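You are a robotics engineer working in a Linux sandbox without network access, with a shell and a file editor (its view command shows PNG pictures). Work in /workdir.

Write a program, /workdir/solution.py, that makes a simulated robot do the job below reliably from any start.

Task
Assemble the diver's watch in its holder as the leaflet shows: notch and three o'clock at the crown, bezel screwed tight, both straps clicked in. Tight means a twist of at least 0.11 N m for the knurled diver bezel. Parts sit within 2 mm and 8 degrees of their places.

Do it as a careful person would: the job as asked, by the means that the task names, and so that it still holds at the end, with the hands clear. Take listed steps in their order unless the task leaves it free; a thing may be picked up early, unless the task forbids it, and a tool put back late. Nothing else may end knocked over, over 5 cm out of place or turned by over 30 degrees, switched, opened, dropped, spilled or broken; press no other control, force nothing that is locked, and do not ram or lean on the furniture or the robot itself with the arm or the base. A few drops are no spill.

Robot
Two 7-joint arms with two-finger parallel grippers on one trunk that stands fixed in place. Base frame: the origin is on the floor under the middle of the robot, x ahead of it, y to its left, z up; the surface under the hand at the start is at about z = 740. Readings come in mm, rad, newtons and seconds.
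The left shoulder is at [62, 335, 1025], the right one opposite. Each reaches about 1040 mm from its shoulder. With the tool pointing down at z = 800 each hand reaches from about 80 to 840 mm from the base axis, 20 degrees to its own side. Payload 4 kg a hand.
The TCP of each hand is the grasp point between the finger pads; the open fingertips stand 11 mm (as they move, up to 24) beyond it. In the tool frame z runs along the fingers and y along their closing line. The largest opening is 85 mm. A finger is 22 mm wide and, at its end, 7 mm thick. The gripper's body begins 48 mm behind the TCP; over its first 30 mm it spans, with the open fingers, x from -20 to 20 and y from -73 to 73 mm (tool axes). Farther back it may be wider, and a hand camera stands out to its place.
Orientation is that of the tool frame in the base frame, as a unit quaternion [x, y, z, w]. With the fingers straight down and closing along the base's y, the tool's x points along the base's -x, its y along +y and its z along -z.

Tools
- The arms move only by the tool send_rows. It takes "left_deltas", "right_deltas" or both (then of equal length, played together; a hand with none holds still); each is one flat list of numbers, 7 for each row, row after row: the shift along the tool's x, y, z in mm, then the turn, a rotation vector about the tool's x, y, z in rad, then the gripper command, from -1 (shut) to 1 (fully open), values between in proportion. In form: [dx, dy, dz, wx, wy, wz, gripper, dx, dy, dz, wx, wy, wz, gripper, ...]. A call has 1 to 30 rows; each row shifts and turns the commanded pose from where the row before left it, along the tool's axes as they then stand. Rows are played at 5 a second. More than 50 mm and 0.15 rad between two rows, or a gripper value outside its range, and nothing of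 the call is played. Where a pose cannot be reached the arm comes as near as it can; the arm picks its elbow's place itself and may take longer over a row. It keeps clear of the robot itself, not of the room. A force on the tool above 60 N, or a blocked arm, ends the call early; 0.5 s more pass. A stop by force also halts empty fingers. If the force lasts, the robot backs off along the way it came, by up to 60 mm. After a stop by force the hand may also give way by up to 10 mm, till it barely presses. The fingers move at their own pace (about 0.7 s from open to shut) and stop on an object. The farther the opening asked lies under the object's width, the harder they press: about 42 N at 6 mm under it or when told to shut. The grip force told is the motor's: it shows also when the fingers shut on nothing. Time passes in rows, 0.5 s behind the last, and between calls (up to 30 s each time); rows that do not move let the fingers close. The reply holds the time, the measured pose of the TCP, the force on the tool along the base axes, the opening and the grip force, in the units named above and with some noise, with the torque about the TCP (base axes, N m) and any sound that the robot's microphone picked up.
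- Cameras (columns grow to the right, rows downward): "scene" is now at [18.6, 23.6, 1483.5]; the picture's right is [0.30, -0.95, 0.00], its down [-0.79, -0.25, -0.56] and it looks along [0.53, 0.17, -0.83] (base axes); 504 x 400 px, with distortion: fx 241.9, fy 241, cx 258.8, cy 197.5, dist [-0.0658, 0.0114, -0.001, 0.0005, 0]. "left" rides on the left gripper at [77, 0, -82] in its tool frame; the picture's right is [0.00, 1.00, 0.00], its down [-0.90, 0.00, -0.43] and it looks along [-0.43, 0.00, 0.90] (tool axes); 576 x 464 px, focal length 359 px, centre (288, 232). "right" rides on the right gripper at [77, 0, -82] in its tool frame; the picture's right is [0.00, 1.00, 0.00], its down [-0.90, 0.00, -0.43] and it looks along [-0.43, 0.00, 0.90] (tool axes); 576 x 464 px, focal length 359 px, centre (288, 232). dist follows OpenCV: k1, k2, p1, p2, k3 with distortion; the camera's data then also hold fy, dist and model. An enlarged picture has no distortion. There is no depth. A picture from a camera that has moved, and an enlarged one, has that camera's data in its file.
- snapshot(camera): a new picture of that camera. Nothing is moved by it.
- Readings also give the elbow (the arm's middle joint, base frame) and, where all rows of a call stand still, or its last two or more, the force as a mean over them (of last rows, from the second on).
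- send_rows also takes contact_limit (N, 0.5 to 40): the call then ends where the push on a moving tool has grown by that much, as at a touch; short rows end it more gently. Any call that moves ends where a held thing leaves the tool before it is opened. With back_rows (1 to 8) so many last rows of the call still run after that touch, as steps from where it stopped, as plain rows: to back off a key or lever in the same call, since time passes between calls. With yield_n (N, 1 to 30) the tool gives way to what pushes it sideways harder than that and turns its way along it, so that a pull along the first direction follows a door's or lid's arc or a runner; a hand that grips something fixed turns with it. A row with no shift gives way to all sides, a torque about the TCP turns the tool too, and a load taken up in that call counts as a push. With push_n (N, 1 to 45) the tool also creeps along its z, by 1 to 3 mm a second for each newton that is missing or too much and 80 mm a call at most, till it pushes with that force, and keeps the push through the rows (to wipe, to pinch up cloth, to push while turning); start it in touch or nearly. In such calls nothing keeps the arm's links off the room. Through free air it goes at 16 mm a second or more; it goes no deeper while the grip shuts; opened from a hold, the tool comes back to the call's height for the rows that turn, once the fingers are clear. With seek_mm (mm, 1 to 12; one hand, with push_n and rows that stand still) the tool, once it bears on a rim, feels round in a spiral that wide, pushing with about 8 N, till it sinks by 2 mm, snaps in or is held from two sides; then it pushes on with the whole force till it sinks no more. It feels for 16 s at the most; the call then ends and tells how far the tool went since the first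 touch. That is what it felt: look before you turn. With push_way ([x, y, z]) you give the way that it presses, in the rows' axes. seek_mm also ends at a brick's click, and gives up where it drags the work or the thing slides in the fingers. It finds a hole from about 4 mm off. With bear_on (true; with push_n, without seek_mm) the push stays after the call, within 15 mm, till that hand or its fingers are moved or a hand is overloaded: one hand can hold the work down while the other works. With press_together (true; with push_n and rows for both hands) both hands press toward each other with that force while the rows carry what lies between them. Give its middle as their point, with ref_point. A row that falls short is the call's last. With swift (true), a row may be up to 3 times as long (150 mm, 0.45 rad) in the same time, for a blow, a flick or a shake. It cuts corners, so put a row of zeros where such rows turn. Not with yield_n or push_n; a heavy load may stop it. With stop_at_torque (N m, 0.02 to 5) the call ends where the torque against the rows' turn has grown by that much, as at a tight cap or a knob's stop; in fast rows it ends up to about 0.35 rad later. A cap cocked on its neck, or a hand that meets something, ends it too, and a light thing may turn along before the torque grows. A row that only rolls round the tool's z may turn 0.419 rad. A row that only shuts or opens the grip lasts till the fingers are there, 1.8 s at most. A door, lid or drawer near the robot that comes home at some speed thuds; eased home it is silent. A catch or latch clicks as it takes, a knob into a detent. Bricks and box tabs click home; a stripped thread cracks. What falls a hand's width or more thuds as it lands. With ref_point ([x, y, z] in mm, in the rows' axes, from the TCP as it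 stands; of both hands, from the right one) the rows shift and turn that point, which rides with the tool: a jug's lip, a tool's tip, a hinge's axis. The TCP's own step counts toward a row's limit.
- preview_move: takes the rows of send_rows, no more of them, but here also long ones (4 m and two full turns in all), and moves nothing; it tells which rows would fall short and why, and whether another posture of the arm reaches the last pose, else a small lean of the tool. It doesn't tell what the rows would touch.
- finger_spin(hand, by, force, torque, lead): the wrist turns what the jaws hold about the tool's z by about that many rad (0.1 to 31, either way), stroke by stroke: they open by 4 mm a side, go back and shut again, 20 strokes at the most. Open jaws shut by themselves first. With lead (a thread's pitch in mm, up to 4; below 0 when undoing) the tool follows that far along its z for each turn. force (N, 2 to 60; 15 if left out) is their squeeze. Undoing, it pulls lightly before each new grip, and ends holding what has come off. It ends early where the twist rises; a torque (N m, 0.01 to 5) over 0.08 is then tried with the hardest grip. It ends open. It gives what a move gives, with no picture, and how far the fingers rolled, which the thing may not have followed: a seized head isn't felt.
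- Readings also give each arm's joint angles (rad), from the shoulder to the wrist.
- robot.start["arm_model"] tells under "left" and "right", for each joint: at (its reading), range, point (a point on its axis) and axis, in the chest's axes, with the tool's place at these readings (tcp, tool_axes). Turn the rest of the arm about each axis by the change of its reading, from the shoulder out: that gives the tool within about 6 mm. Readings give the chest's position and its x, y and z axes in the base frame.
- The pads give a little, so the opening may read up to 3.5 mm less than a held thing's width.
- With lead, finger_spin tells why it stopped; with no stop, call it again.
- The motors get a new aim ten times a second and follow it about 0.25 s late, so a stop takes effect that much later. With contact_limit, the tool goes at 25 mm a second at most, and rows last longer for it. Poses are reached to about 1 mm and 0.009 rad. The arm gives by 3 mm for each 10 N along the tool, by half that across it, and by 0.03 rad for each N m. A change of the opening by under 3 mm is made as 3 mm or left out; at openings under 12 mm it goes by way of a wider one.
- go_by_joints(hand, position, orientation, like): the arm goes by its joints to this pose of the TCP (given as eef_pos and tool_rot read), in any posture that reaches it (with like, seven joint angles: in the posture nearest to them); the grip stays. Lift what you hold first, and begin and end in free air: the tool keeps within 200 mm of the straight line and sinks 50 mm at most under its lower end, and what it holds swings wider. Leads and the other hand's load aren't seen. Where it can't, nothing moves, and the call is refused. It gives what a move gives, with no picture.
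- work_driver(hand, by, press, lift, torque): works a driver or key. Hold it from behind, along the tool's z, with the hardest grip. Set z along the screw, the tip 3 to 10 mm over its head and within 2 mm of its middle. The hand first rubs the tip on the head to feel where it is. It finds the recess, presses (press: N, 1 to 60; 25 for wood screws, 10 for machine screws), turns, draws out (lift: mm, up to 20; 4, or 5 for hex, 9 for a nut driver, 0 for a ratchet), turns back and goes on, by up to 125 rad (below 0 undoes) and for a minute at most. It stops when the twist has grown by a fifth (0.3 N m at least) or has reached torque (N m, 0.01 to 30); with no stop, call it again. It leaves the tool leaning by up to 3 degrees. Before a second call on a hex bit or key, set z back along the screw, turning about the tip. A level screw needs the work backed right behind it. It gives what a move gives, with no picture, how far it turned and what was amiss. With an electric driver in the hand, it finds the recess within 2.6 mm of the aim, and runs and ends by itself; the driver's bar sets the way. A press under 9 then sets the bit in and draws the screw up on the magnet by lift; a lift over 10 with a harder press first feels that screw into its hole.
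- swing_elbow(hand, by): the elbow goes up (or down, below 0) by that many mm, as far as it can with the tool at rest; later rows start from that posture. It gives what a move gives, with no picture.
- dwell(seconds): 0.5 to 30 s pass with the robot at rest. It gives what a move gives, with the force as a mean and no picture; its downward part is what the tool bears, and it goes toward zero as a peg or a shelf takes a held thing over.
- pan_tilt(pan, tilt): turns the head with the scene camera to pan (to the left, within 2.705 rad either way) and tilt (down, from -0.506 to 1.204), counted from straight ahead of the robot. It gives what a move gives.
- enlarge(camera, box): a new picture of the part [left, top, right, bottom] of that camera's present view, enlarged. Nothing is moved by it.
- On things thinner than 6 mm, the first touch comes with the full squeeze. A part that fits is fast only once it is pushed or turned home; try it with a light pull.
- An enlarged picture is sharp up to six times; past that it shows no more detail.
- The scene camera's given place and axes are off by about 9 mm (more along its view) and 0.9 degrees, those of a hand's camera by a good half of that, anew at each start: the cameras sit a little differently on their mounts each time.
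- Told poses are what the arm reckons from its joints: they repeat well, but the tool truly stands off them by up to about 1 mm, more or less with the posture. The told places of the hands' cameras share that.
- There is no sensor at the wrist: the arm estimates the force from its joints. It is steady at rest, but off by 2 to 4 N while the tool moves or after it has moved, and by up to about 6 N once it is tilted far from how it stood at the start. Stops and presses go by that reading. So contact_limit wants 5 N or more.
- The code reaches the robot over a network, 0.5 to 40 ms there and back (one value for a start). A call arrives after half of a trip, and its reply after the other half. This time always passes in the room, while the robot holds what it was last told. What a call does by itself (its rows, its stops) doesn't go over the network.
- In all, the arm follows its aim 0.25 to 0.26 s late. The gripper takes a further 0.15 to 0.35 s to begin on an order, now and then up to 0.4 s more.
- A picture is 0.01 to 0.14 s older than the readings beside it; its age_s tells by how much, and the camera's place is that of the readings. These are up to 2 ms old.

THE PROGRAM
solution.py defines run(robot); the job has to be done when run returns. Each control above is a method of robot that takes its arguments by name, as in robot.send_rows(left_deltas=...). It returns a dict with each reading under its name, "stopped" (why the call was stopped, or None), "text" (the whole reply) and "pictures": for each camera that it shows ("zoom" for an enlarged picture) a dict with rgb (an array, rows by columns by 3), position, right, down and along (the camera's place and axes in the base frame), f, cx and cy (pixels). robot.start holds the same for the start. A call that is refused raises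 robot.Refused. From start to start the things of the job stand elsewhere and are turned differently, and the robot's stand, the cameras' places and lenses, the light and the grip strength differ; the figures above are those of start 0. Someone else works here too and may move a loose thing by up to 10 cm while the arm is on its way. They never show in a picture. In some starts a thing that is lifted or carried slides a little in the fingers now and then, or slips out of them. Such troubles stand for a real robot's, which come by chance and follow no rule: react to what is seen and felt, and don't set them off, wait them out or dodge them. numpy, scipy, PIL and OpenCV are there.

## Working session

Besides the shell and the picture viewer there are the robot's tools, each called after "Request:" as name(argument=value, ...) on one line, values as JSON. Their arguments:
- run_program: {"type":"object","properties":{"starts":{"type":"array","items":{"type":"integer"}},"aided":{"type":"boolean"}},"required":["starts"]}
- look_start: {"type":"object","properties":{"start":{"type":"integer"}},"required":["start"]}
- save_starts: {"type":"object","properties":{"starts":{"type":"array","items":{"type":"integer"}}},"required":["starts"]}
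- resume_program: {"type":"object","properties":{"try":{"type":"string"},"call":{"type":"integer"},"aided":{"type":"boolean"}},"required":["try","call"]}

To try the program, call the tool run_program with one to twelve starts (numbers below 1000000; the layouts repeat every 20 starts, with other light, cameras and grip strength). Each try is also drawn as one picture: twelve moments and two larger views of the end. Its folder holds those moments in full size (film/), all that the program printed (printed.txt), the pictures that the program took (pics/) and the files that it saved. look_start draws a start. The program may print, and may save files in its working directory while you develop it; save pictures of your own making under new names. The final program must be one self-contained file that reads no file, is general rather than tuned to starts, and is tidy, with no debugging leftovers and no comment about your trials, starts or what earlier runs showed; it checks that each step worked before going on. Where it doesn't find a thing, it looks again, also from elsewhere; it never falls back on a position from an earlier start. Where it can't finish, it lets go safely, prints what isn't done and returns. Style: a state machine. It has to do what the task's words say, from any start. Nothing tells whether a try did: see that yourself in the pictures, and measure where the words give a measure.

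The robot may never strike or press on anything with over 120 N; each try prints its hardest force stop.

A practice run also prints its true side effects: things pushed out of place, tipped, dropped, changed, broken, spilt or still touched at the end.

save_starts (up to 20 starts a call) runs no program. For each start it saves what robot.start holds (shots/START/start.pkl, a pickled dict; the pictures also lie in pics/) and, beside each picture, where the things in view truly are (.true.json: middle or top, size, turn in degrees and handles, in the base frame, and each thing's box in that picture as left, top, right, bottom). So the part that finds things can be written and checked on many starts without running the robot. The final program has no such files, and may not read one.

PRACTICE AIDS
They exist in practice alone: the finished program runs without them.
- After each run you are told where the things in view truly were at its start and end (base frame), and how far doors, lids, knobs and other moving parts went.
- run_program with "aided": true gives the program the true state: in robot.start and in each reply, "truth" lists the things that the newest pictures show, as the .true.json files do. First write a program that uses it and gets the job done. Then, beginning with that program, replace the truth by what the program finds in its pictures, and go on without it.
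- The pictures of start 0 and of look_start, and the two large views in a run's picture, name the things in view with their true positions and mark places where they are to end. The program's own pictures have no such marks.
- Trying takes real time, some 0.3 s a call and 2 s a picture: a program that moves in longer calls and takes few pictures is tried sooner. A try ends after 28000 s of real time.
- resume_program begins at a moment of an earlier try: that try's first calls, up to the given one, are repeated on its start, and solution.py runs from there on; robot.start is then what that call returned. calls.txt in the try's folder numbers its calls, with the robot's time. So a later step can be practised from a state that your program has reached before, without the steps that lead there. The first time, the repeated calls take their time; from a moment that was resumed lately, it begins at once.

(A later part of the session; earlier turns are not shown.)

```bash
cd /workdir; cat src/d_arm.py; cat src/b_things.py
```

```text
# ---------------------------------------------------------------- the arm

DOWN = np.diag([1.0, -1.0, -1.0])      # fingers down, the camera on the side of +x
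UPRIGHT_REACH = (245.0, 705.0)         # nearer to the shoulder or farther from it, the hand has to lean
WRIST_TURN = 140.0                     # how far to either side of the arm's direction the camera can stand
WRIST_TO_TIPS = 330.0
SMALL_STEP = 2.3                       # the shortest step that the arm follows well


def closing_along(bearing):
    """To which side the camera stands when the fingers close along a bearing."""
    return wrap(bearing + 115, 180) - 25


class Trouble(Exception):
    """Something did not go as planned."""


class Arm:
    """An arm with its gripper and camera. Keeps track of the pose that it has commanded."""

    def __init__(self, robot, hand):
        self.robot, self.hand, self.reading, self.heard = robot, hand, robot.start, ""
        self.aim = self.tool
        self.set_out = self.aim.p             # where the last move began
        self.opening = min(self.width, 85.0)
        chest = Pose(robot.start["chest position"], np.array(robot.start["chest axes"]).T)
        self.shoulder = chest(robot.start["arm_model"][hand]["point"][1])
        picture = robot.start["pictures"][hand]
        self.told_mount = self.tool.inverse() * self.camera_of(picture)
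        self.camera = Camera(self.told_mount)
        self.frame = np.array(picture["rgb"].shape[1::-1])
        self.focus, self.centre = picture["f"], np.array([picture["cx"], picture["cy"]])

    def read(self, name):
        return self.reading.get(f"{self.hand}_{name}")

    @staticmethod
    def camera_of(picture):
        axes = np.c_[picture["right"], picture["down"], picture["along"]]
        return Pose(picture["position"], Rotation.from_matrix(axes).as_matrix())

    @property
    def tool(self):
        return Pose(self.read("eef_pos"), Rotation.from_quat(self.read("tool_rot")).as_matrix())

    @property
    def width(self):
        return self.read("width")

    @property
    def tips(self):
        return self.tool([0, 0, tip_length(self.width)])

    @property
    def force(self):
        return np.array(self.read("mean force") or self.read("wrist_force"))

    @property
    def twist(self):
        return self.read("moment")[2]

    @property
    def holds(self):
        return self.read("grip_force") > 2.5 and self.width > 3

    def call(self, control, **arguments):
        reply = getattr(self.robot, control)(**arguments)
        self.heard += "".join(line for line in reply["text"].splitlines() if line.startswith("heard"))
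        if "left_eef_pos" in reply:
            self.reading = reply
        return reply

    def bearing(self, pose):
        """To which side of the hand the camera stands, within the range that the wrist can turn through."""
        middle = -15 if self.hand == "left" else 50
        return wrap(pose.yaw - middle) + middle

    def azimuth(self, point):
        return bearing_of(np.subtract(point[:2], self.shoulder[:2]))

    def lean(self, point):
        """How far the fingers have to tip outwards to reach a point."""
        away = math.dist(point[:2], self.shoulder[:2])
        return math.degrees(math.asin(np.clip((away - np.clip(away, *UPRIGHT_REACH)) / WRIST_TO_TIPS, -0.5, 0.5)))

    def over(self, tips, side, width, pitch=0):
        """The tool's pose with the fingertips at a point and the camera to that side.

        With a pitch the fingers point that much towards the side, and their low corners are at the point.
        """
        azimuth = self.azimuth(tips)
        if pitch:
            return Pose(tips, turn(z=side) @ turn(y=-pitch) @ DOWN) * Pose((11, 0, -tip_length(width)))
        axes = turn(z=azimuth) @ turn(y=-self.lean(tips)) @ turn(z=side - azimuth) @ DOWN
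        return Pose(tips, axes) * Pose((0, 0, -tip_length(width)))

    def way_to(self, goal, step, turn_step):
        """Evenly spaced poses from the commanded one to a goal, turning the way that the wrist can."""
        start, sides = self.aim, (self.bearing(self.aim), self.bearing(goal))
        first, last = turn(z=-sides[0]) @ start.R, turn(z=-sides[1]) @ goal.R
        nod = Rotation.from_matrix(last @ first.T).as_rotvec(degrees=True)
        count = math.ceil(max(np.linalg.norm(goal.p - start.p) / step,
                              (abs(sides[1] - sides[0]) + np.linalg.norm(nod)) / turn_step, 0.5))
        return [Pose(start.p + share * (goal.p - start.p),
                     turn(z=sides[0] + share * (sides[1] - sides[0])) @ turn(*(share * nod)) @ first)
                for share in np.arange(1, count + 1) / count]

    def rows_to(self, goal, step, turn_step):
        for pose in self.way_to(goal, step, turn_step):
            change, self.aim = self.aim.inverse() * pose, pose
            yield [*change.p, *Rotation.from_matrix(change.R).as_rotvec()]

    def move(self, *goals, step=25.0, turn_step=8.0, rest=1, may_stop=False, **options):
        """Go through the goals, then stand still for some rows. Tells whether the move was stopped."""
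        self.set_out = self.aim.p
        rows = [row for goal in goals for row in self.rows_to(goal, step, turn_step)] + [[0] * 6] * rest
        fell_short = False
        for first in range(0, len(rows), 30):
            numbers = [float(v) for row in rows[first:first + 30] for v in (*row, self.opening / 42.5 - 1)]
            reply = self.call("send_rows", **{f"{self.hand}_deltas": numbers}, **options)
            if reply["stopped"]:
                self.aim = self.tool
                if may_stop:
                    return True
                raise Trouble(reply["stopped"])
            fell_short |= "out of reach" in reply["text"]
        if fell_short:
            miss, self.aim = self.aim.inverse() * self.tool, self.tool
            if not may_stop and (np.linalg.norm(miss.p) > 4 or Rotation.from_matrix(miss.R).magnitude() > 0.05):
                raise Trouble("the place is out of reach")
        return False

    def cross_to(self, goal):
        """Move in legs, and raise the elbow whenever a turn of the hand has swung it out towards the wall."""
        outside = self.hand == "left" and max(self.aim.p[1], goal.p[1]) > self.shoulder[1]
        for leg in self.way_to(goal, *((100, 24) if outside else (1000, 48))):
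            elbow = Pose(self.shoulder, turn(z=self.azimuth(self.tool.p))).local(self.read("elbow"))
            if elbow[1] > (12 if outside else 20) and self.hand == "left" and self.tool.tilt < 30:
                self.call("swing_elbow", hand=self.hand, by=40)
            self.move(leg)

    def swing_to(self, goal):
        """Go by the joints, into the posture that has the elbow up and so away from any wall."""
        azimuth = math.radians(self.azimuth(goal.p))
        posture = [-azimuth, 0.4, 0, 1.8, 0, 1, azimuth - math.radians(self.bearing(goal))]
        stopped = self.call("go_by_joints", hand=self.hand, position=goal.p.tolist(), like=posture,
                            orientation=Rotation.from_matrix(goal.R).as_quat().tolist())["stopped"]
        self.aim = self.tool
        if stopped:
            raise Trouble(stopped)
        self.move(rest=2)

    def waiting_by(self, point):
        """A pose with the fingers down, out of the other hand's way, from which to turn and point at that place."""
        return self.over([point[0] - 80, self.shoulder[1], point[2] + 60], 0, 0)

    def stand_up(self, point):
        """If the fingers point sideways at that place, draw them back and turn them down."""
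        if self.tool.tilt > 45:
            self.move(self.tool * Pose((0, 0, -60)), step=10, may_stop=True)
            self.cross_to(self.waiting_by(point))

    def shift(self, by, **options):
        return self.move(self.aim.shifted(by), **options)

    def relax(self):
        """Stop pushing: command the pose that the hand has."""
        self.move(Pose(self.tool.p, self.aim.R), step=4, may_stop=True)

    def rise(self, by):
        """Straight up, gently when it is not far."""
        if by > 1:
            self.shift(UP * by, step=6 if by < 40 else 12, rest=0)

    def open_to(self, width):
        if abs(width - self.opening) > 0.1:
            self.opening = float(np.clip(width, 0, 85))
            if self.move(rest=3, may_stop=True):
                self.move(rest=3, may_stop=True)

    def land(self, goal, within=0.3, askew=2.0, back=UP):
        """Come to a pose exactly: each approach scatters a little, so repeat it until one is good."""
        tips = [0, 0, tip_length(self.width)]
        short = 0
        for attempt in range(12):
            self.move(goal.shifted(3 * back), goal, step=6)
            miss, turned = self.tool(tips) - goal(tips), wrap(self.tool.yaw - goal.yaw)
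            if max(math.hypot(*miss[:2]) / within, abs(turned) / askew) < 1 + attempt / 12 and abs(miss[2]) < 0.4:
                return
            short = short + 1 if miss @ back > 1 else 0
            if miss @ back > 2.5 or short > 2:
                break
            share = max(0.3, 0.8 / (attempt + 1))
            self.aim = Pose(self.aim.p + share * miss, turn(z=share * turned) @ self.aim.R)
        if np.linalg.norm(miss) > 1:
            raise Trouble("something is in the way of the hand")

    def feel(self, way, depth, limit):
        """Step along a way until the push has grown to the limit. Returns the push."""
        self.move(rest=2)
        idle, push, count = self.force, 0.0, math.ceil(depth / SMALL_STEP)
        for _ in range(count):
            self.shift(way * SMALL_STEP, rest=2)
            push = (idle - self.force) @ way
            if push > limit:
                break
        return push

    def picture(self, corner, share):
        """An enlarged picture of a share of the camera's view, from that corner on."""
        corner = np.clip(corner, 0, (1 - share) * self.frame)
        bounds = [round(v) for v in (*corner, *(corner + share * self.frame))]
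        picture = self.call("enlarge", camera=self.hand, box=bounds)["pictures"]["zoom"]
        axes = self.camera_of(picture).R @ self.told_mount.R.T
        return View(self.camera, picture, Pose(self.tool.p, axes), self.width)

    def look(self, point, size):
        """An enlarged picture that shows at least size mm round a point."""
        seen = (self.tool * self.camera.mount).local(point)
        share = np.clip(self.focus * size / seen[2] / self.frame[1], 1 / 6, 1)
        return self.picture(self.centre + self.focus * seen[:2] / seen[2] - share * self.frame / 2, share)

    def unwind(self):
        """Lift the empty hand and give the arm its usual posture."""
        self.shift(UP * max(0, TABLE_Z + 150 - self.tips[2]), step=12, may_stop=True)
        self.open_to(85)
        self.swing_to(self.over(self.tips + UP * 30, 0, 85))

    def look_down_from(self, eye):
        """Enlarged pictures that together show all there is under a place, bar the strip behind the fingers."""
        self.rise(TABLE_Z + 150 - self.tips[2])
        self.open_to(85)
        self.swing_to(Pose(eye, turn(z=-90) @ DOWN) * self.told_mount.inverse())
        views = [self.picture(self.frame * [across, down], 0.38) for down in (0, 0.36) for across in (0, 0.31, 0.62)]
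        self.swing_to(self.over([*eye[:2], TABLE_Z + 180], 0, 85))
        return views

    def park(self):
        """Up and out of the other hand's way, to its own side."""
        self.rise(TABLE_Z + 260 - self.tips[2])
        self.cross_to(Pose([self.aim.p[0], 1.15 * self.shoulder[1], self.aim.p[2]], self.aim.R))


# ---------------------------------------------------------------- the things

@dataclass(eq=False)
class Thing:
    name: str
    solids: list
    top: float                                   # height of the face seen from above
    covers: tuple                                # half its extent along x and y
    plain: float                                 # score above which a match is taken seriously
    tints: list                                  # (colour, where it is, where it is not)
    key: list = field(default_factory=list)      # edges that tell how a round body is turned
    blank: list = field(default_factory=list)    # edges that are missing at its key
    leans: list = field(default_factory=list)    # how it may be rolled and pitched where it has fallen
    sure: float = 0.25                           # share of its edges that a true fit meets at the least
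    like: object = None                          # a part of the watch that can be mistaken for it
    round: bool = False
    clear: bool = False

    @property
    def reach(self):
        return max(self.covers)

    @property
    def height(self):
        return max(solid.high for solid in self.solids)

    def doubt(self, across, up, tilt, yaw):
        """Doubts for a fit. A turn that leaves the thing looking the same is not fitted."""
        lying = all(getattr(solid, "lying", False) for solid in self.solids)
        return across, across, up, 0.01 if lying else tilt, tilt, 0.01 if self.round and not self.key else yaw


def flat_ring(inner, outer, z):
    return [Tube(inner, outer, z, z)]


def tipped(tilt, ways):
    return [(tilt * math.cos(way), tilt * math.sin(way)) for way in np.arange(ways) * 2 * np.pi / ways]


ROUND_LEANS = tipped(12, 6) + tipped(24, 12) + tipped(36, 12) + tipped(48, 16) + tipped(58, 18)
STRAP_LEANS = [*itertools.product([0], (-88, -68, -48, -28, 28, 48, 68, 88)), *itertools.product((-8, 8), (-20, 0, 20))]

RAILS = [box(-5.9, 5.9, 36, 97, -24, 1.6), box(-5.9, 5.9, -122, -36, -24, 1.6)]
PINS = corners(19.4, 18.95)
SCREWS = corners(29.5, 29.5)
HOLDER = Thing(
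    "holder",
    [box(-22.25, 22.25, -22.25, 22.25, -18.2, -0.2), box(-35.75, 35.75, -35.75, 35.75, -24, -17.8), *RAILS,
     *[Tube(0, radius, low, high, at) for at in PINS for radius, low, high in ((3, 0, 4.8), (1.5, 6.2, 6.2))],
     *[Tube(0, radius, z, z, at) for at in SCREWS for radius, z in ((3.65, -16.5), (2.65, -15.7))]],
    top=2, covers=(38, 60), plain=0.14, sure=0.25,
    tints=[("pale", [RAILS[0]], [box(13, 19, 42, 97, 2, 2), box(-19, -13, 42, 97, 2, 2), box(-15, 15, 103, 122, 2, 2)]),
           ("pale", [RAILS[1]], [box(13, 19, -122, -42, 2, 2), box(-19, -13, -122, -42, 2, 2)])])

CASE = Thing(
    "case",
    [Tube(19.45, 20.6, 1.8, 10.55), Tube(20.15, 21.2, 6.7, 11.3), Tube(19.8, 23.4, 1.7, 6.7), Tube(0, 21, 0, 1.8),
     *[box(x - 1.27, x + 1.27, y - 6.1, y + 6.1, 1.3, 6.4) for x, y in corners(13.84, 23.1)],
     box(-12.7, 12.7, 21.5, 28.8, 1, 1.85), box(-12.7, 12.7, -28.8, -21.5, 1, 1.85)],
    top=8, covers=(26, 32), plain=0.28, leans=ROUND_LEANS,
    tints=[("pale", flat_ring(0, 22, 8), [box(27, 32, -20, 20, 8, 8), box(-32, -27, -20, 20, 8, 8)])],
    key=[line((x + side, y - 4), (x + side, y + 4), 6.4) for x, y in corners(13.84, 25) for side in (-1.27, 1.27)])

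RING = Thing(
    "casing ring", [Tube(15.1, 19, 0, 5.25)],
    top=5.25, covers=(21, 21), plain=0.35, leans=ROUND_LEANS, sure=0.35, round=True,
    tints=[("pale", flat_ring(15.6, 18.5, 5.25), flat_ring(0, 10, 5.25) + flat_ring(22, 25, 5.25))],
    key=[line((14.8, y), (18.7, y), 5.25) for y in (-3.35, 3.35)],
    blank=[line((x, -2.5), (x, 2.5), 5.25) for x in (15, 18.9)])

MOVEMENT = Thing(
    "movement", [Tube(0, 19, 4.7, 5.5), Tube(0, 14.5, 0, 4.7)],
    top=5.5, covers=(21, 21), plain=0.22, leans=ROUND_LEANS, round=True,
    tints=[("blue", flat_ring(0, 18.5, 5.5), flat_ring(20.5, 23, 5.5))],
    key=[Prism([(0, 13.7), (1.75, 16.85), (-1.75, 16.85)], 5.5, 5.5),
         *[stripe(30 * hour, 14.55, 16.85, 0.62, 5.5) for hour in range(1, 12)]],
    blank=[stripe(0, 15.2, 16.6, 0.62, 5.5)])

CROWN = Thing(
    "crown", [Tube(0, radius, x0, x1, (0, 4.4), lying=True)
              for radius, x0, x1 in ((4.25, 4.6, 9.7), (3.35, 9.2, 10.9), (0.65, -10.4, 5))],
    top=5, covers=(12, 6), plain=0.1, leans=[(0, -13), (0, 15), (0, 30)], sure=0.22, like=CASE,
    tints=[("pale", [box(5, 10.3, -3.5, 3.5, 6, 6)],
            [box(13, 16, -7, 7, 5, 5), box(3, 13, 6.5, 9, 5, 5), box(3, 13, -9, -6.5, 5, 5)]),
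           ("pale", [box(-10, 4, -0.3, 0.3, 5, 5)],
            [box(-10, 2.5, 2, 4, 5, 5), box(-10, 2.5, -4, -2, 5, 5), box(-17, -13, -2, 2, 5, 5)])])

DIAL_RING = Thing(
    "dial ring", [Tube(17.1, 18.95, 0, 2)],
    top=2, covers=(21, 21), plain=0.25, leans=ROUND_LEANS, round=True,
    tints=[("orange", flat_ring(17.3, 18.8, 2), flat_ring(12, 15, 2) + flat_ring(21, 24, 2))])

CRYSTAL = Thing(
    "crystal", [Tube(0, 19.1, 0.25, 2.65), Tube(0, 18.45, 3.3, 3.3)],
    top=3.3, covers=(21, 21), plain=0.45, leans=ROUND_LEANS, like=DIAL_RING, round=True, clear=True, tints=[])

BEZEL = Thing(
    "bezel", [Tube(17.85, 22.75, 6.2, 7.3), Tube(21.5, 23.45, 0, 5.7), Tube(21, 22.6, 5.2, 6.7)],
    top=7.3, covers=(25, 25), plain=0.3, leans=ROUND_LEANS, round=True,
    tints=[("blue", flat_ring(18.3, 22.3, 7.3), flat_ring(0, 16, 7.3) + flat_ring(25, 28, 7.3))])

CLOSED_CASE = replace(CASE, solids=CASE.solids + [Tube(t.inner, t.outer, t.low + 6.9, t.high + 6.9) for t in BEZEL.solids])

SHORT_STRAP = Thing(
    "short strap", [band(-44, 12.05, 29.5, 10, 0, 3.4), box(-11, 11, 9.9, 16.9, 0, 4.3)],
    top=3.4, covers=(14, 47), plain=0.3, leans=STRAP_LEANS,
    tints=[("blue", [band(-43, 11, 29, 9.3, 3.4, 3.4)],
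            [box(14, 18, -44, 30, 3.4, 3.4), box(-18, -14, -44, 30, 3.4, 3.4),
             box(-12, 12, -60, -46, 3.4, 3.4), box(-12, 12, 32, 46, 3.4, 3.4)])])

LONG_STRAP = Thing(
    "long strap", [Prism([(-4, -56.75), (4, -56.75), (10, -44.75), (12, 56.75), (-12, 56.75), (-10, -44.75)], 0, 3.4)],
    top=3.4, covers=(14, 59), plain=0.33, leans=STRAP_LEANS,
    tints=[("blue", [band(-44, 9.3, 56, 11, 3.4, 3.4), band(-56, 3.5, -44, 9.3, 3.4, 3.4)],
            [box(14, 18, -57, 57, 3.4, 3.4), box(-18, -14, -57, 57, 3.4, 3.4),
             box(-12, 12, -66, -59, 3.4, 3.4), box(-12, 12, 59, 66, 3.4, 3.4)])])


def underside(thing, tints, key=()):
    """How a thing looks when it lies upside down."""
    solids = [copy(solid) for solid in thing.solids]
    for solid in solids:
        solid.low, solid.high = thing.height - solid.high, thing.height - solid.low
    return replace(thing, solids=solids, top=thing.height, tints=tints, key=list(key), blank=[])


UNDERSIDES = {
    CASE: underside(CASE, CASE.tints, [Prism(mark.corners, 10, 10) for mark in CASE.key]),
    RING: underside(RING, RING.tints),
    MOVEMENT: underside(MOVEMENT, [("blue", flat_ring(16.5, 18.5, 0.8), flat_ring(0, 12, 5.5) + flat_ring(22, 24, 0.8))]),
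    BEZEL: underside(BEZEL, [("blue", flat_ring(18, 19.3, 1.1), flat_ring(0, 15, 1.1) + flat_ring(25, 28, 7.3))])}

# The two boards that the parts come on: where on its board each part lies, and the stand under it.
BOARD_HALF = (75, 135)
BOARD = [box(-BOARD_HALF[0], BOARD_HALF[0], -BOARD_HALF[1], BOARD_HALF[1], -19, -10)]
BOARDS = [
    {CASE: ((36, 88), [Tube(0, 17, -10, 0)]),
     RING: ((-38, 50), [Tube(0, 18, -10, 0), Tube(0, 14.5, 0, 2)]),
     MOVEMENT: ((36, -5), [Tube(0, 11, -10, 0)]),
     DIAL_RING: ((-38, -60), [stripe(bearing, -18.2, 18.2, 5, 1) for bearing in (-45, 45)]),
     CRYSTAL: ((36, -95), [Tube(0, 14, -10, 0)])},
    {CROWN: ((-42, 95), [box(-6, -2, -4, 4, -10, 6), box(4, 10, -3, 3, -10, 0)]),
     BEZEL: ((36, 95), [Tube(0, 22, -10, 0), Tube(0, 17, 0, 2)]),
     SHORT_STRAP: ((-36, -42.5), [box(-7, 7, y - 3, y + 3, -10, 0) for y in (-37, 0)]),
     LONG_STRAP: ((36, -45), [box(-7, 7, y - 3, y + 3, -10, 0) for y in (-38, 38)])}]


# A finger, a little oversize: how far back from its end it has what half width and what thickness.
FINGER = [(0, 12, 7.5), *[(back, 12, 14.3) for back in (4.5, 12, 20, 27)], (35, 15, 20), (45, 15, 30), (55, 15, 40)]


def tip_length(width):
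    """How far the fingertips stand beyond the TCP at an opening."""
    return 57.15 * math.sqrt(1 - (width / 114.3 - 0.096) ** 2) - 33.1


def finger_ends(width, room=0.0):
    """Points in the lower part of both fingers, in the tool frame, and on their way to opening by more room."""
    points = []
    for back, half, thick in FINGER:
        x, y = grid(-half - 0.5, half + 0.5, width / 2, (width + room) / 2 + thick + 0.5, 1.5 + back / 20)
        points += [np.c_[x, side * y, np.full_like(x, tip_length(width) - back)] for side in (-1, 1)]
    return np.vstack(points)


def fingers(width):
    """Both fingers in the tool frame, a little oversize: they hide what is behind them."""
    inner, tip = width / 2 - 0.3, tip_length(width) + 1.2
    return [solid for side in (-1, 1) for solid in (
        box(-11.6, 11.6, *sorted((side * inner, side * (inner + 8.5))), -80, tip),
        box(-15, 15, *sorted((side * (inner + 5), side * (inner + 35))), -80, tip - 30))]
```

```bash
cd /workdir; cat src/a_geometry.py
```

```text
"""Assemble the diver's watch in its holder, with the left arm and its hand camera.

Lengths are in mm and angles in degrees. A part's own frame has its origin under
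the part, x towards the crown, y towards twelve o'clock and z up.
"""
import itertools
import math
from collections import Counter
from copy import copy
from dataclasses import dataclass, field, replace
from enum import Enum, auto
from functools import cached_property

import cv2
import numpy as np
from scipy.ndimage import gaussian_filter1d
from scipy.optimize import least_squares
from scipy.spatial.distance import cdist
from scipy.spatial.transform import Rotation

UP = np.array([0.0, 0.0, 1.0])
TABLE_Z = 740.0


# ---------------------------------------------------------------- geometry

def turn(x=0.0, y=0.0, z=0.0):
    return Rotation.from_rotvec([x, y, z], degrees=True).as_matrix()


def wrap(angle, period=360.0):
    return (angle + period / 2) % period - period / 2


def bearing_of(vector):
    return math.degrees(math.atan2(vector[1], vector[0]))


def unit(vectors):
    return vectors / (np.linalg.norm(vectors, axis=-1, keepdims=True) + 1e-12)


class Pose:
    """A position p and axes R. Calling it carries points out of its frame."""

    def __init__(self, p=(0, 0, 0), R=np.eye(3)):
        self.p = np.array(p, float)
        self.R = R

    def __call__(self, points):
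        return np.asarray(points, float) @ self.R.T + self.p

    def __mul__(self, other):
        return Pose(self(other.p), self.R @ other.R)

    def inverse(self):
        return Pose(-self.p @ self.R, self.R.T)

    def local(self, points):
        return (np.asarray(points, float) - self.p) @ self.R

    def changed(self, by):
        """Shifted along and turned about its own axes by six numbers."""
        return self * Pose(by[:3], turn(*by[3:]))

    def shifted(self, by):
        return Pose(self.p + by, self.R)

    def facing(self, yaw):
        return self.changed([0, 0, 0, 0, 0, yaw - self.yaw])

    def level(self):
        """Flat and right way up, with its y axis pointing the same way."""
        return Pose(self.p, turn(z=self.yaw + 180 * self.upturned))

    def flipped(self, height):
        return self * Pose(UP * height, turn(y=180))

    @property
    def yaw(self):
        return bearing_of(self.R[:, 0])

    @property
    def tilt(self):
        return math.degrees(math.acos(min(1.0, abs(self.R[2, 2]))))

    @property
    def upturned(self):
        return self.R[2, 2] < 0


class Tube:
    """A ring or disc that stands along z, or lies along x."""

    def __init__(self, inner, outer, low, high, at=(0, 0), lying=False):
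        self.inner, self.outer, self.low, self.high = inner, outer, low, high
        self.frame = Pose((0, *at), turn(y=90)) if lying else Pose((*at, 0))
        self.lying = lying

    def contains(self, points):
        q = self.frame.local(points)
        r = np.hypot(q[..., 0], q[..., 1])
        return ((r < self.outer - 0.03) & (r > self.inner + 0.03 if self.inner else True)
                & (q[..., 2] > self.low + 0.03) & (q[..., 2] < self.high - 0.03))

    def edges(self, eye, gap):
        points, tangents = [], []
        for r in {self.inner, self.outer} - {0}:
            a = np.linspace(0, 2 * np.pi, max(12, round(2 * np.pi * r / gap)), endpoint=False)
            for z in {self.low, self.high}:
                points.append(np.c_[r * np.cos(a), r * np.sin(a), np.full_like(a, z)])
                tangents.append(np.c_[-np.sin(a), np.cos(a), 0 * a])
        e = self.frame.local(eye)
        if math.hypot(*e[:2]) > 2 * self.outer:
            z = np.arange(self.low + gap / 2, self.high, gap)
            for side in (-1, 1):
                a = math.atan2(e[1], e[0]) + side * math.acos(self.outer / math.hypot(*e[:2]))
                points.append(np.outer(z, UP) + [self.outer * math.cos(a), self.outer * math.sin(a), 0])
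                tangents.append(np.tile(UP, (len(z), 1)))
        return self.frame(np.vstack(points)), np.vstack(tangents) @ self.frame.R.T

    def face(self, gap):
        """Points spread over the top."""
        x, y = grid(-self.outer, self.outer, -self.outer, self.outer, gap)
        r = np.hypot(x, y)
        return self.frame(np.c_[x, y, np.full_like(x, self.high)][(r >= self.inner) & (r <= self.outer)])


class Prism:
    """An upright solid on a convex outline that runs anticlockwise."""

    def __init__(self, outline, low, high):
        self.corners, self.low, self.high = np.array(outline, float), low, high
        self.sides = np.roll(self.corners, -1, axis=0) - self.corners
        self.outward = unit(self.sides[:, ::-1] * [1, -1])

    def outside_by(self, points):
        x, y = np.ascontiguousarray(points[..., 0]), np.ascontiguousarray(points[..., 1])
        return np.max([(x - cx) * nx + (y - cy) * ny for (cx, cy), (nx, ny) in zip(self.corners, self.outward)], axis=0)

    def contains(self, points):
        z = points[..., 2]
        return (self.outside_by(points) < -0.03) & (z > self.low + 0.03) & (z < self.high - 0.03)

    def edges(self, eye, gap):
        points, tangents = [], []
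        for corner, side in zip(self.corners, self.sides):
            n = round(np.linalg.norm(side) / gap)
            for z in {self.low, self.high}:
                points.append(np.r_[corner, z] + np.outer((np.arange(n) + 0.5) / max(n, 1), np.r_[side, 0]))
                tangents.append(np.tile(unit(np.r_[side, 0]), (n, 1)))
        return np.vstack(points), np.vstack(tangents)

    def face(self, gap):
        (x0, y0), (x1, y1) = self.corners.min(0), self.corners.max(0)
        x, y = grid(x0, x1, y0, y1, gap)
        points = np.c_[x, y, np.full_like(x, self.high)]
        return points[self.outside_by(points) <= 0]


def grid(x0, x1, y0, y1, gap):
    def middles(a, b):
        n = max(1, round((b - a) / gap))
        return a + (np.arange(n) + 0.5) * (b - a) / n
    return [g.ravel() for g in np.meshgrid(middles(x0, x1), middles(y0, y1))]


def box(x0, x1, y0, y1, low, high):
    return Prism([(x0, y0), (x1, y0), (x1, y1), (x0, y1)], low, high)


def line(start, end, z):
    return Prism([start, end], z, z)


def band(y0, half0, y1, half1, low, high):
    """A piece of strap from y0 to y1, with its half widths there."""
    return Prism([(-half0, y0), (half0, y0), (half1, y1), (-half1, y1)], low, high)


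def stripe(bearing, r0, r1, width, z):
    """A flat radial mark, its bearing counted clockwise from twelve o'clock."""
    corners = box(-width / 2, width / 2, r0, r1, z, z).corners
    return Prism(corners @ turn(z=-bearing)[:2, :2].T, z, z)


def corners(x, y):
    return [(x, y), (-x, y), (-x, -y), (x, -y)]


def faces(solids, gap):
    return np.vstack([solid.face(gap) for solid in solids])


class Relief:
    """How high the bodies, each (solids, pose), stand over every square millimetre round a point on the ground."""

    SPAN = 400

    def __init__(self, middle, bodies):
        self.corner, self.ground = middle[:2] - self.SPAN, middle[2]
        self.heights = np.full((2 * self.SPAN, 2 * self.SPAN), self.ground)
        for solids, pose in bodies:
            points = pose(faces(solids, 0.6))
            np.maximum.at(self.heights, self.cells(points), points[:, 2])

    def cells(self, points):
        cells = np.clip(points[..., :2] - self.corner, 0, 2 * self.SPAN - 1).astype(int)
        return cells[..., 0], cells[..., 1]

    def under(self, points):
        return self.heights[self.cells(points)]

    def lift(self, points):
        """How far points have to be raised to be clear of everything."""
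        return max(0.0, (self.under(points) - points[..., 2]).max())
```

```bash
cd /workdir; cat src/c_vision.py
```

```text
# ---------------------------------------------------------------- vision

SIGHT_STEPS = np.r_[0.25, 0.6, 1, 1.5, 2, 3, 4, 5, 6.5, 8:20:2, 20:72:4]
SURVEY_SPAN = 370
LEAST_TINT = 0.25


def ramp(values, low, high):
    return np.clip((values - low) / (high - low), 0, 1)


def structure(image, blur):
    """The squared colour gradient at each pixel: xx, xy and yy."""
    image = cv2.GaussianBlur(image, (0, 0), blur)
    gx, gy = (cv2.Sobel(image, cv2.CV_32F, dx, 1 - dx, scale=0.125) for dx in (1, 0))
    return np.dstack([(gx * gx).sum(2), (gx * gy).sum(2), (gy * gy).sum(2)])


def colours(image):
    """How much of each colour there is at each pixel."""
    r, g, b = cv2.split(image)
    brightest, dimmest = image.max(2), image.min(2)
    return {"blue": ramp((b - np.maximum(r, g)) / (b + 10), 0.1, 0.28),
            "orange": ramp((r - g) / (r + 10), 0.28, 0.4),
            "pale": ramp(dimmest / (brightest + 1), 0.55, 0.75) * ramp(dimmest, 70, 120)}


class Camera:
    """Where the camera sits on the hand, and the gain that brings its colours to a standard light."""

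    def __init__(self, mount):
        self.mount = mount
        self.gain = np.ones(3, np.float32)


class View:
    """A picture, with the pose and the opening of the hand that took it."""

    def __init__(self, camera, picture, tool, width):
        self.camera, self.tool, self.width = camera, tool, width
        self.raw, self.f = picture["rgb"], picture["f"]
        self.centre = np.array([picture["cx"], picture["cy"]]) - 0.5

    @property
    def rgb(self):
        return self.raw * self.camera.gain

    @cached_property
    def structure(self):
        return structure(self.rgb, 1.1)

    @cached_property
    def colours(self):
        return colours(self.rgb)

    @property
    def eye(self):
        return self.tool * self.camera.mount

    def project(self, points, eye=None):
        q = (eye or self.eye).local(points)
        return self.centre + self.f * q[..., :2] / q[..., 2:]

    def shows(self, points, blockers):
        """Which points are in the picture, hidden by neither the fingers nor a (thing, pose)."""
        pixels = self.project(points)
        shown = ((pixels > 2) & (pixels < np.array(self.raw.shape[1::-1]) - 3)).all(1)
        return shown & in_sight(points, self.eye.p, [(fingers(self.width), self.tool)]
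                                + [(thing.solids, pose) for thing, pose in blockers if not thing.clear])

    def at(self, image, points):
        """An image's values where those of the points show that the fingers do not hide."""
        columns, rows = np.rint(self.project(points[self.shows(points, [])])).astype(int).T
        return image[rows, columns]

    def edges(self, thing, pose, gap, others=()):
        points, tangents = outline(thing.solids + thing.key, pose, self.eye.p, gap)
        shown = self.shows(points, [(thing, pose), *others])
        shown &= in_sight(points, self.eye.p, [(thing.solids, pose)]) if thing.clear else True
        return points[shown], tangents[shown]


def outline(solids, pose, eye, gap):
    points, tangents = zip(*(solid.edges(pose.local(eye), gap) for solid in solids))
    return pose(np.vstack(points)), np.vstack(tangents) @ pose.R.T


def in_sight(points, eye, bodies):
    rays = points[:, None] + unit(eye - points)[:, None] * SIGHT_STEPS[:, None]
    free = np.ones(len(points), bool)
    for solids, pose in bodies:
        local = pose.local(rays)
        for solid in solids:
            free &= ~solid.contains(local).any(1)
    return free


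class Plan:
    """Views from one place, redrawn on a level plane as maps of edges and colours."""

    def __init__(self, views, middle, span, pixel):
        self.eye, self.middle, self.pixel = views[0].eye.p, np.array(middle, float), pixel
        self.size = int(2 * span / pixel)
        corner = self.middle - np.array([1, 1, 0]) * (self.size - 1) * pixel / 2
        image = np.zeros((self.size, self.size, 3), np.float32)
        seen = np.zeros((self.size, self.size), np.uint8)
        square = np.float32([[0, 0], [1, 0], [1, 1], [0, 1]]) * 20 + self.size / 2
        for view in views:
            pixels = view.project(corner + np.c_[square * pixel, np.zeros(4)])
            warp = cv2.getPerspectiveTransform(np.float32(pixels), square)
            shrink = np.linalg.norm(pixels[1] - pixels[0]) / 20
            smooth = cv2.GaussianBlur(view.rgb, (0, 0), 0.4 * shrink)
            inside = cv2.warpPerspective(np.ones(smooth.shape[:2], np.uint8), warp, seen.shape, flags=cv2.INTER_NEAREST)
            drawn = cv2.warpPerspective(smooth, warp, seen.shape, borderMode=cv2.BORDER_REPLICATE)
            image[inside > 0] = drawn[inside > 0]
            seen |= inside
        seen = cv2.erode(seen, np.ones((5, 5), np.uint8))
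        xx, xy, yy = cv2.split(structure(image, 0.7))
        image = cv2.GaussianBlur(image, (0, 0), 0.7)
        self.image, self.seen = image, seen > 0
        self.maps = {"edge": np.dstack([xx - yy, 2 * xy]) * (seen / (xx + yy + 30))[..., None], **colours(image)}

    def match(self, thing, attitudes, cell, view=None):
        """For each attitude, a thing's score at each cell. With a view, it is drawn as that view sees it."""
        cells = round(self.size * self.pixel / cell)
        cell = self.size * self.pixel / cells
        maps = {name: cv2.GaussianBlur(cv2.resize(self.maps[name], (cells, cells), interpolation=cv2.INTER_AREA), (0, 0), 0.6)
                for name in ["edge"] + [tint[0] for tint in thing.tints]}
        tints = [(colour, [faces(solids, max(0.8, cell * 0.7)) for solids in areas]) for colour, *areas in thing.tints]

        def spots(points):
            return (on_level(self.eye, points, self.middle[2]) if view else points)[:, :2] - self.middle[:2]

        def correlate(name, points, weights):
            xy = spots(points) / cell
            half = int(np.abs(xy).max()) + 2
            kernel = splat(xy + half, weights, 2 * half + 1)
            padded = cv2.copyMakeBorder(maps[name], half, half, half, half, cv2.BORDER_CONSTANT)
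            return cv2.matchTemplate(padded, kernel, cv2.TM_CCORR)

        for attitude in attitudes:
            pose = Pose(self.middle, attitude) * Pose(-UP * thing.top)
            if view:
                points, tangents = view.edges(thing, pose, cell)
            else:
                points, tangents = outline(thing.solids, pose, self.middle + UP * 1e4, cell)
                upper = points[:, 2] > self.middle[2] - 6
                points, tangents = points[upper], tangents[upper]
            if len(points) < 10:
                yield np.zeros((cells, cells))
                continue
            along = spots(points + tangents) - spots(points)
            angle = 2 * np.arctan2(along[:, 1], along[:, 0])
            score = np.maximum(correlate("edge", points, -np.c_[np.cos(angle), np.sin(angle)] / len(points)), 0)
            for colour, areas in tints:
                areas = [pose(area)[view.shows(pose(area), [])] if view else pose(area) for area in areas]
                weights = np.concatenate([np.full(len(area), sign / (len(area) + 1)) for area, sign in zip(areas, (1, -1))])
                score *= ramp(correlate(colour, np.vstack(areas), weights[:, None]), -0.1, 1) if len(areas[0]) else 0.5
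            yield score

    def cells(self, scores):
        """The places of a map's cells."""
        along = ((np.arange(len(scores)) + 0.5) / len(scores) - 0.5) * self.size * self.pixel
        return self.middle + np.dstack([*np.meshgrid(along, along), np.zeros_like(scores)])


def splat(xy, weights, size):
    """Spread weights at fractional positions over a square image."""
    image = np.zeros((size, size, weights.shape[1]), np.float32)
    low = np.floor(xy).astype(int)
    for step in ((0, 0), (0, 1), (1, 0), (1, 1)):
        share = (1 - np.abs(xy - low - step)).prod(1, keepdims=True)
        np.add.at(image, (low[:, 1] + step[1], low[:, 0] + step[0]), weights * share)
    return image


ACROSS = np.arange(-3.0, 3.01, 0.08)


def edge_profiles(view, pose, points, tangents):
    """Edges found across each model edge: how sure, at what offset, and how the offset goes with the pose."""
    pixels = view.project(points)
    normals = unit((view.project(points + 0.1 * tangents) - pixels)[:, ::-1] * [1, -1])
    scale = view.f / view.eye.local(points)[:, 2]
    spots = np.float32(pixels[:, None] + (normals * scale[:, None])[:, None] * ACROSS[:, None])
    xx, xy, yy = cv2.split(cv2.remap(view.structure, spots, None, cv2.INTER_LINEAR))
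    nx, ny = normals[:, :1], normals[:, 1:]
    energy = np.maximum(xx * nx * nx + 2 * xy * nx * ny + yy * ny * ny, 0)
    strength = gaussian_filter1d(np.sqrt(energy), 0.8, axis=1)
    before, after = np.roll(strength, 1, 1), np.roll(strength, -1, 1)
    peaks = (strength > before) & (strength >= after)
    peaks[:, [0, -1]] = False
    sure = peaks * (energy / (xx + yy + 1e-3)) ** 4 * energy / (energy + 16)
    offsets = ACROSS + 0.04 * peaks * (after - before) / np.maximum(2 * strength - before - after, 1e-6)
    local = pose.local(points)
    slopes = np.stack([((view.project(pose.changed(step)(local)) - pixels) * normals).sum(1) / scale / 0.01
                       for step in np.eye(6) * 0.01], axis=1)
    return sure, offsets, slopes


def fit(views, thing, pose, doubt, others=(), about=None):
    """Lay a thing's edges on those in the views. Returns its pose and the share of edges that were met.

    doubt says how far the given pose may be shifted and turned, in its own frame or in that of about.
    """
    doubt, start, moved, met = np.array(doubt, float), about or pose, np.zeros(6), 0.0
    frame, within = start, start.inverse() * pose
    for tries, stray in ((3000, 0.8), (300, 0.25), (1, 0.1)):
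        found = [(view, *view.edges(thing, frame * within, 0.7, others)) for view in views]
        found = [edge_profiles(view, frame, points, tangents) for view, points, tangents in found if len(points)]
        if sum(len(sure) for sure, _, _ in found) < 12:
            return pose, 0.0
        sure, offsets, slopes = (np.vstack(each) for each in zip(*found))
        slopes = slopes * doubt
        spread = np.linalg.cholesky(np.linalg.inv(np.eye(6) + slopes.T @ slopes / len(slopes) / stray ** 2))
        guesses = np.random.default_rng(0).normal(size=(tries, 6)) @ spread.T
        guesses[0] = 0
        soft = np.minimum(gaussian_filter1d(sure, 4, axis=1, mode="constant") * 10, 1)
        index = np.clip(np.rint((guesses @ slopes.T - ACROSS[0]) / 0.08).astype(int), 0, len(ACROSS) - 1)
        order = np.argsort(-soft[np.arange(len(sure)), index].sum(1))
        results = [settle(sure, offsets, slopes, guess, moved) for guess in [guesses[0], *guesses[order[:min(tries - 1, 10)]]]]
        met, step = max(results, key=lambda result: result[0] - 0.002 * ((result[1] + moved) ** 2).sum())
        moved = moved + step
        frame = start.changed(moved * doubt)
    return frame * within, met


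def settle(sure, offsets, slopes, step, moved):
    """Draw a guess towards the nearest edges, looking ever more narrowly."""
    for width in (0.4, 0.3, 0.3, 0.2, 0.2, 0.15, 0.15, 0.15):
        pull = sure * np.exp(-0.5 * ((offsets - (slopes @ step)[:, None]) / width) ** 2)
        total = pull.sum(1) + 1e-9
        weight = np.minimum(total, 1) / (3 * width) ** 2
        aim = (pull * offsets).sum(1) / total
        step = np.linalg.solve(slopes.T * weight @ slopes + np.eye(6), slopes.T @ (weight * aim) - moved)
    return pull.max(1).mean(), step


def fit_level(views, thing, pose, others):
    """Fit a thing that lies flat at a known height."""
    pose, met = fit(views, thing, pose.level(), thing.doubt(1, 1e-3, 1e-3, 2.5), others)
    return pose.level(), met


def find_near(views, thing, seat, way, others):
    """Fit a thing at its seat, unless it fits clearly better on its way there."""
    pose, met = fit(views, thing, seat, thing.doubt(0.6, 0.4, 1, 3), others)
    off, off_met = max((fit(views, thing, seat * Pose(np.multiply(way, by)), thing.doubt(1.5, 2, 6, 4), others)
                        for by in (1, 5, 9)), key=lambda result: result[1])
    return (off, off_met) if off_met > 1.25 * met else (pose, met)


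def search(view, thing, top, span, attitudes, lookalikes=()):
    """For each attitude, where the middle of a thing's top matches best within span mm of a point, and the score."""
    plan = Plan([view], top, span + thing.reach + 8, 0.3)
    for scores in plan.match(thing, attitudes, max(0.45, thing.reach / 70), view):
        cells = plan.cells(scores)
        scores[np.linalg.norm(cells - top, axis=2) > span] = 0
        for point in lookalikes:
            scores[np.linalg.norm(cells - on_level(plan.eye, point, top[2]), axis=2) < min(thing.like.covers)] = 0
        yield cells.reshape(-1, 3)[scores.argmax()], scores.max()


def on_level(eye, points, z):
    """Where the lines of sight to points meet a height."""
    return eye + (points - eye) * (z - eye[2]) / (points[..., 2:] - eye[2])


def balance(view, holder):
    """Set the camera's gain so that the holder's pale rails show as a light grey."""
    view.camera.gain = np.float32(190 / np.median(view.at(view.raw, holder(faces(RAILS, 2))), axis=0))


def tint(views, thing, pose):
    """How much of its colour shows where a thing should be: edges alone can be those of other things."""
    shares = [view.at(view.colours[colour], pose(faces(area, 1))) for colour, area, _ in thing.tints[:1] for view in views]
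    return np.concatenate([[0], *shares]).mean()


def crossing(eyes, points):
    """Where the lines of sight from eyes to points meet, and by how much they miss."""
    across = [np.eye(3) - np.outer(d, d) for d in unit(np.array(points) - eyes)]
    point = np.linalg.solve(sum(across), sum(a @ eye for a, eye in zip(across, eyes)))
    return point, sum(np.linalg.norm(a @ (point - eye)) for a, eye in zip(across, eyes))


def locate(views, thing, guess, span, heights, leans, others):
    """Search the views at each height and lean, then fit the thing where the best lines of sight meet."""
    yaws = guess.yaw + (np.zeros(1) if thing.round or thing.key else np.arange(-15, 16, 3))
    body = replace(thing, solids=[s for s in thing.solids if isinstance(s, Tube)], key=[], round=True) if thing.key else thing
    attitudes = [turn(z=yaw) @ turn(*lean) for yaw in yaws for lean in leans]
    lookalikes = [pose([0, 0, other.top]) for other, pose in others if other is thing.like]
    eyes, starts = [view.eye.p for view in views], []
    for z in heights:
        searches = [search(view, body, [*guess.p[:2], z + thing.top], span, attitudes, lookalikes) for view in views]
        for attitude, *found in zip(attitudes, *searches):
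            tops, scores = zip(*found)
            top, miss = crossing(eyes, tops)
            if min(scores) > 0.3 * thing.plain and miss < 3 and abs(top[2] - thing.top - z) < 8:
                starts.append((-sum(scores), len(starts), Pose(top, attitude) * Pose(-UP * thing.top)))
    doubt = body.doubt(1, 1.5, 3 if len(leans) == 1 else 6, 3)
    fits = [fit(views, body, pose, doubt, others) for _, _, pose in sorted(starts)[:min(len(leans), 4)]]
    pose, met = max(fits, key=lambda result: result[1] * (1 + tint(views, body, result[0])), default=(guess, 0.0))
    if thing.key and met:
        pose, share = turned_to_key(views, thing, pose)
        return fit(views, thing, pose, thing.doubt(0.5, 0.5, 2, 3), others) if share > 0.15 else (pose, 0.0)
    return pose, met


def turned_to_key(views, thing, pose):
    """A round thing's pose, turned so that its key lies on the one in the views, and the share of it that does."""
    yaws, scores = np.arange(-180, 180, 1.0), 0
    turns = Rotation.from_euler("z", yaws[:, None], degrees=True).as_matrix()
    for mark in thing.key + thing.blank:
        weight = 1 if mark in thing.key else -0.5
        points, tangents = (np.einsum("yij,nj->yni", turns, vectors).reshape(-1, 3) for vectors in mark.edges(UP, 0.6))
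        for view in views:
            sure, offsets, _ = edge_profiles(view, pose, pose(points), tangents @ pose.R.T)
            scores += weight * (sure * np.exp(-0.5 * (offsets / 0.25) ** 2)).max(1).reshape(len(yaws), -1).sum(1)
    count = len(views) * len(outline(thing.key, pose, views[0].eye.p, 0.6)[0])
    return pose.changed([0, 0, 0, 0, 0, yaws[np.argmax(scores)]]), scores.max() / count


def hole_is_ahead(view, case):
    """Seen from its +x side, a case shows the crown's hole either in its near outer wall or its far inner one."""
    along, z = np.meshgrid(np.arange(-8, 8.01, 0.1), np.arange(3.3, 5.6, 0.1))
    marked = []
    for radius, half in ((23.4, 2.6), (-19.45, 1.6)):
        wall = np.dstack([radius * np.cos(along / radius), radius * np.sin(along / radius), z])
        patch = cv2.remap(view.rgb, np.float32(view.project(case(wall))), None, cv2.INTER_LINEAR)
        rough = np.abs(gaussian_filter1d(patch, 2.5, axis=1, order=2)).mean((0, 2)) + 0.03
        marked.append(rough[np.abs(along[0]) < half].mean() / rough[np.abs(along[0]) > half + 1].mean())
    return marked[0] > marked[1]


def changes(before, after, middle, expected):
    """A map of where wide views from one outlook differ, bar at each expected (thing, pose), and where they do most."""
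    for old, new in zip(before, after):       # each picture has its own exposure
        new.raw = new.raw * np.float32(np.median((old.raw + 1.0) / (new.raw + 1.0), axis=(0, 1)))
    old, new = (Plan(views, middle, SURVEY_SPAN, 0.8) for views in (before, after))
    was, now, near = np.log(old.image + 15), np.log(new.image + 15), np.ones((3, 3))
    changed = ramp(np.maximum(now - cv2.dilate(was, near), cv2.erode(was, near) - now).max(2), 0.06, 0.2)
    corner, counts = new.cells(changed)[0, 0], np.uint8(old.seen & new.seen)
    bodies = [(thing.solids, pose, 0.4 * min(thing.covers)) for thing, pose in expected]
    for solids, pose, shadow in bodies + [([finger], after[0].tool, 10) for finger in fingers(after[0].width)]:
        points = outline(solids, pose, new.eye, 2)[0]
        spots = on_level(new.eye, points[points[:, 2] < new.eye[2] - 20], middle[2]) - corner
        hull = cv2.convexHull(np.int32(spots[:, :2] / new.pixel + 0.5))
        cv2.polylines(cv2.fillConvexPoly(counts, hull, 0), [hull], True, 0, int(2 * shadow / new.pixel))
    changed *= cv2.erode(counts, np.ones((7, 7)))
    blots = cv2.GaussianBlur(changed, (0, 0), 5)
    return changed, new.cells(blots).reshape(-1, 3)[blots.argmax()] if blots.max() > 0.15 else None


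def survey(views, things, middle, taken, bounds=(-np.inf, np.inf), changed=None):
    """Likely places of each thing in wide views, best first. taken lists (thing, pose) that are known."""
    plan, taken, places = Plan(views, middle, SURVEY_SPAN, 0.45), list(taken), {}
    for thing in things:
        count = 1 if thing.round else 48 if thing.reach < 20 else 90
        scores, yaws, all_yaws = np.float32(-1), 0, np.arange(count) * 360 / count
        for yaw, score in zip(all_yaws, plan.match(thing, [turn(z=yaw) for yaw in all_yaws], max(0.8, thing.reach / 28))):
            scores, yaws = np.maximum(scores, score), np.where(score > scores, yaw, yaws)
        cells = plan.cells(scores)
        for other, pose in taken:
            local = np.abs(pose.level().local(cells))
            (x, y), rounded = other.covers, other.round
            scores[np.hypot(local[..., 0], local[..., 1]) < x if rounded else (local[..., 0] < x) & (local[..., 1] < y)] = 0
        if changed is not None:               # a thing that has fallen may not look like itself
            fresh = cv2.resize(changed, scores.shape, interpolation=cv2.INTER_AREA)
            fresh = cv2.GaussianBlur(fresh, (0, 0), 0.35 * thing.reach * len(scores) / SURVEY_SPAN)
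            scores += 1.5 * thing.plain * fresh / max(fresh.max(), 0.04)
        scores[((cells[..., :2] < bounds[0]) | (cells[..., :2] > bounds[1])).any(2)] = 0
        places[thing] = []
        while len(places[thing]) < 3 and scores.max() > 0.5 * thing.plain:
            best = np.unravel_index(scores.argmax(), scores.shape)
            pose = Pose(cells[best] - UP * thing.top, turn(z=yaws[best]))
            if not places[thing] and scores.max() > thing.plain:
                taken.append((thing, pose))
            places[thing].append(pose)
            scores[np.linalg.norm(cells - cells[best], axis=2) < 1.4 * thing.reach] = 0
    return places


def board_under(places, board, z):
    """The pose of a board that brings the most stands under their parts, or None."""
    pairs = [(complex(*at), complex(*pose.p[:2])) for thing, (at, _) in board.items() for pose in places[thing][:1]]
    best, most = None, 1
    for (a, p), (b, q) in itertools.combinations(pairs, 2):
        spin = np.exp(1j * np.angle((q - p) / (b - a)))
        origin = (p + q - spin * (a + b)) / 2
        agree = sum(math.exp(-abs(origin + spin * at - seen) / 8) for at, seen in pairs)
        if agree > most:
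            best, most = Pose([origin.real, origin.imag, z], turn(z=np.angle(spin, deg=True))), agree
    return best


def calibrate(camera, told, holder, sightings):
    """The camera's mount and the holder's pose that explain best where the holder showed in each view.

    Level views cannot tell the holder's height from the camera's, so the holder keeps its height.
    """
    marks = np.array([(*at, 5) for at in PINS] + [(*at, -16) for at in SCREWS])
    doubt = np.array([6, 6, 6, 0.6, 0.6, 0.6, 30, 30, 0, 0, 0, 10])

    def misses(x):
        mount, points = told.changed((x * doubt)[:6]), holder.changed((x * doubt)[6:])(marks)
        return np.concatenate([(view.project(points, view.tool * mount) - view.project(seen(marks), eye)).ravel()
                               * eye.local(points)[:, 2].repeat(2) / view.f / 0.15
                               for view, eye, seen in sightings] + [x])

    best = least_squares(misses, np.zeros(12), bounds=(-4, 4), loss="soft_l1")
    camera.mount = told.changed((best.x * doubt)[:6])
    return holder.changed((best.x * doubt)[6:]), 0.15 * np.abs(best.fun[:-12]).mean()
```

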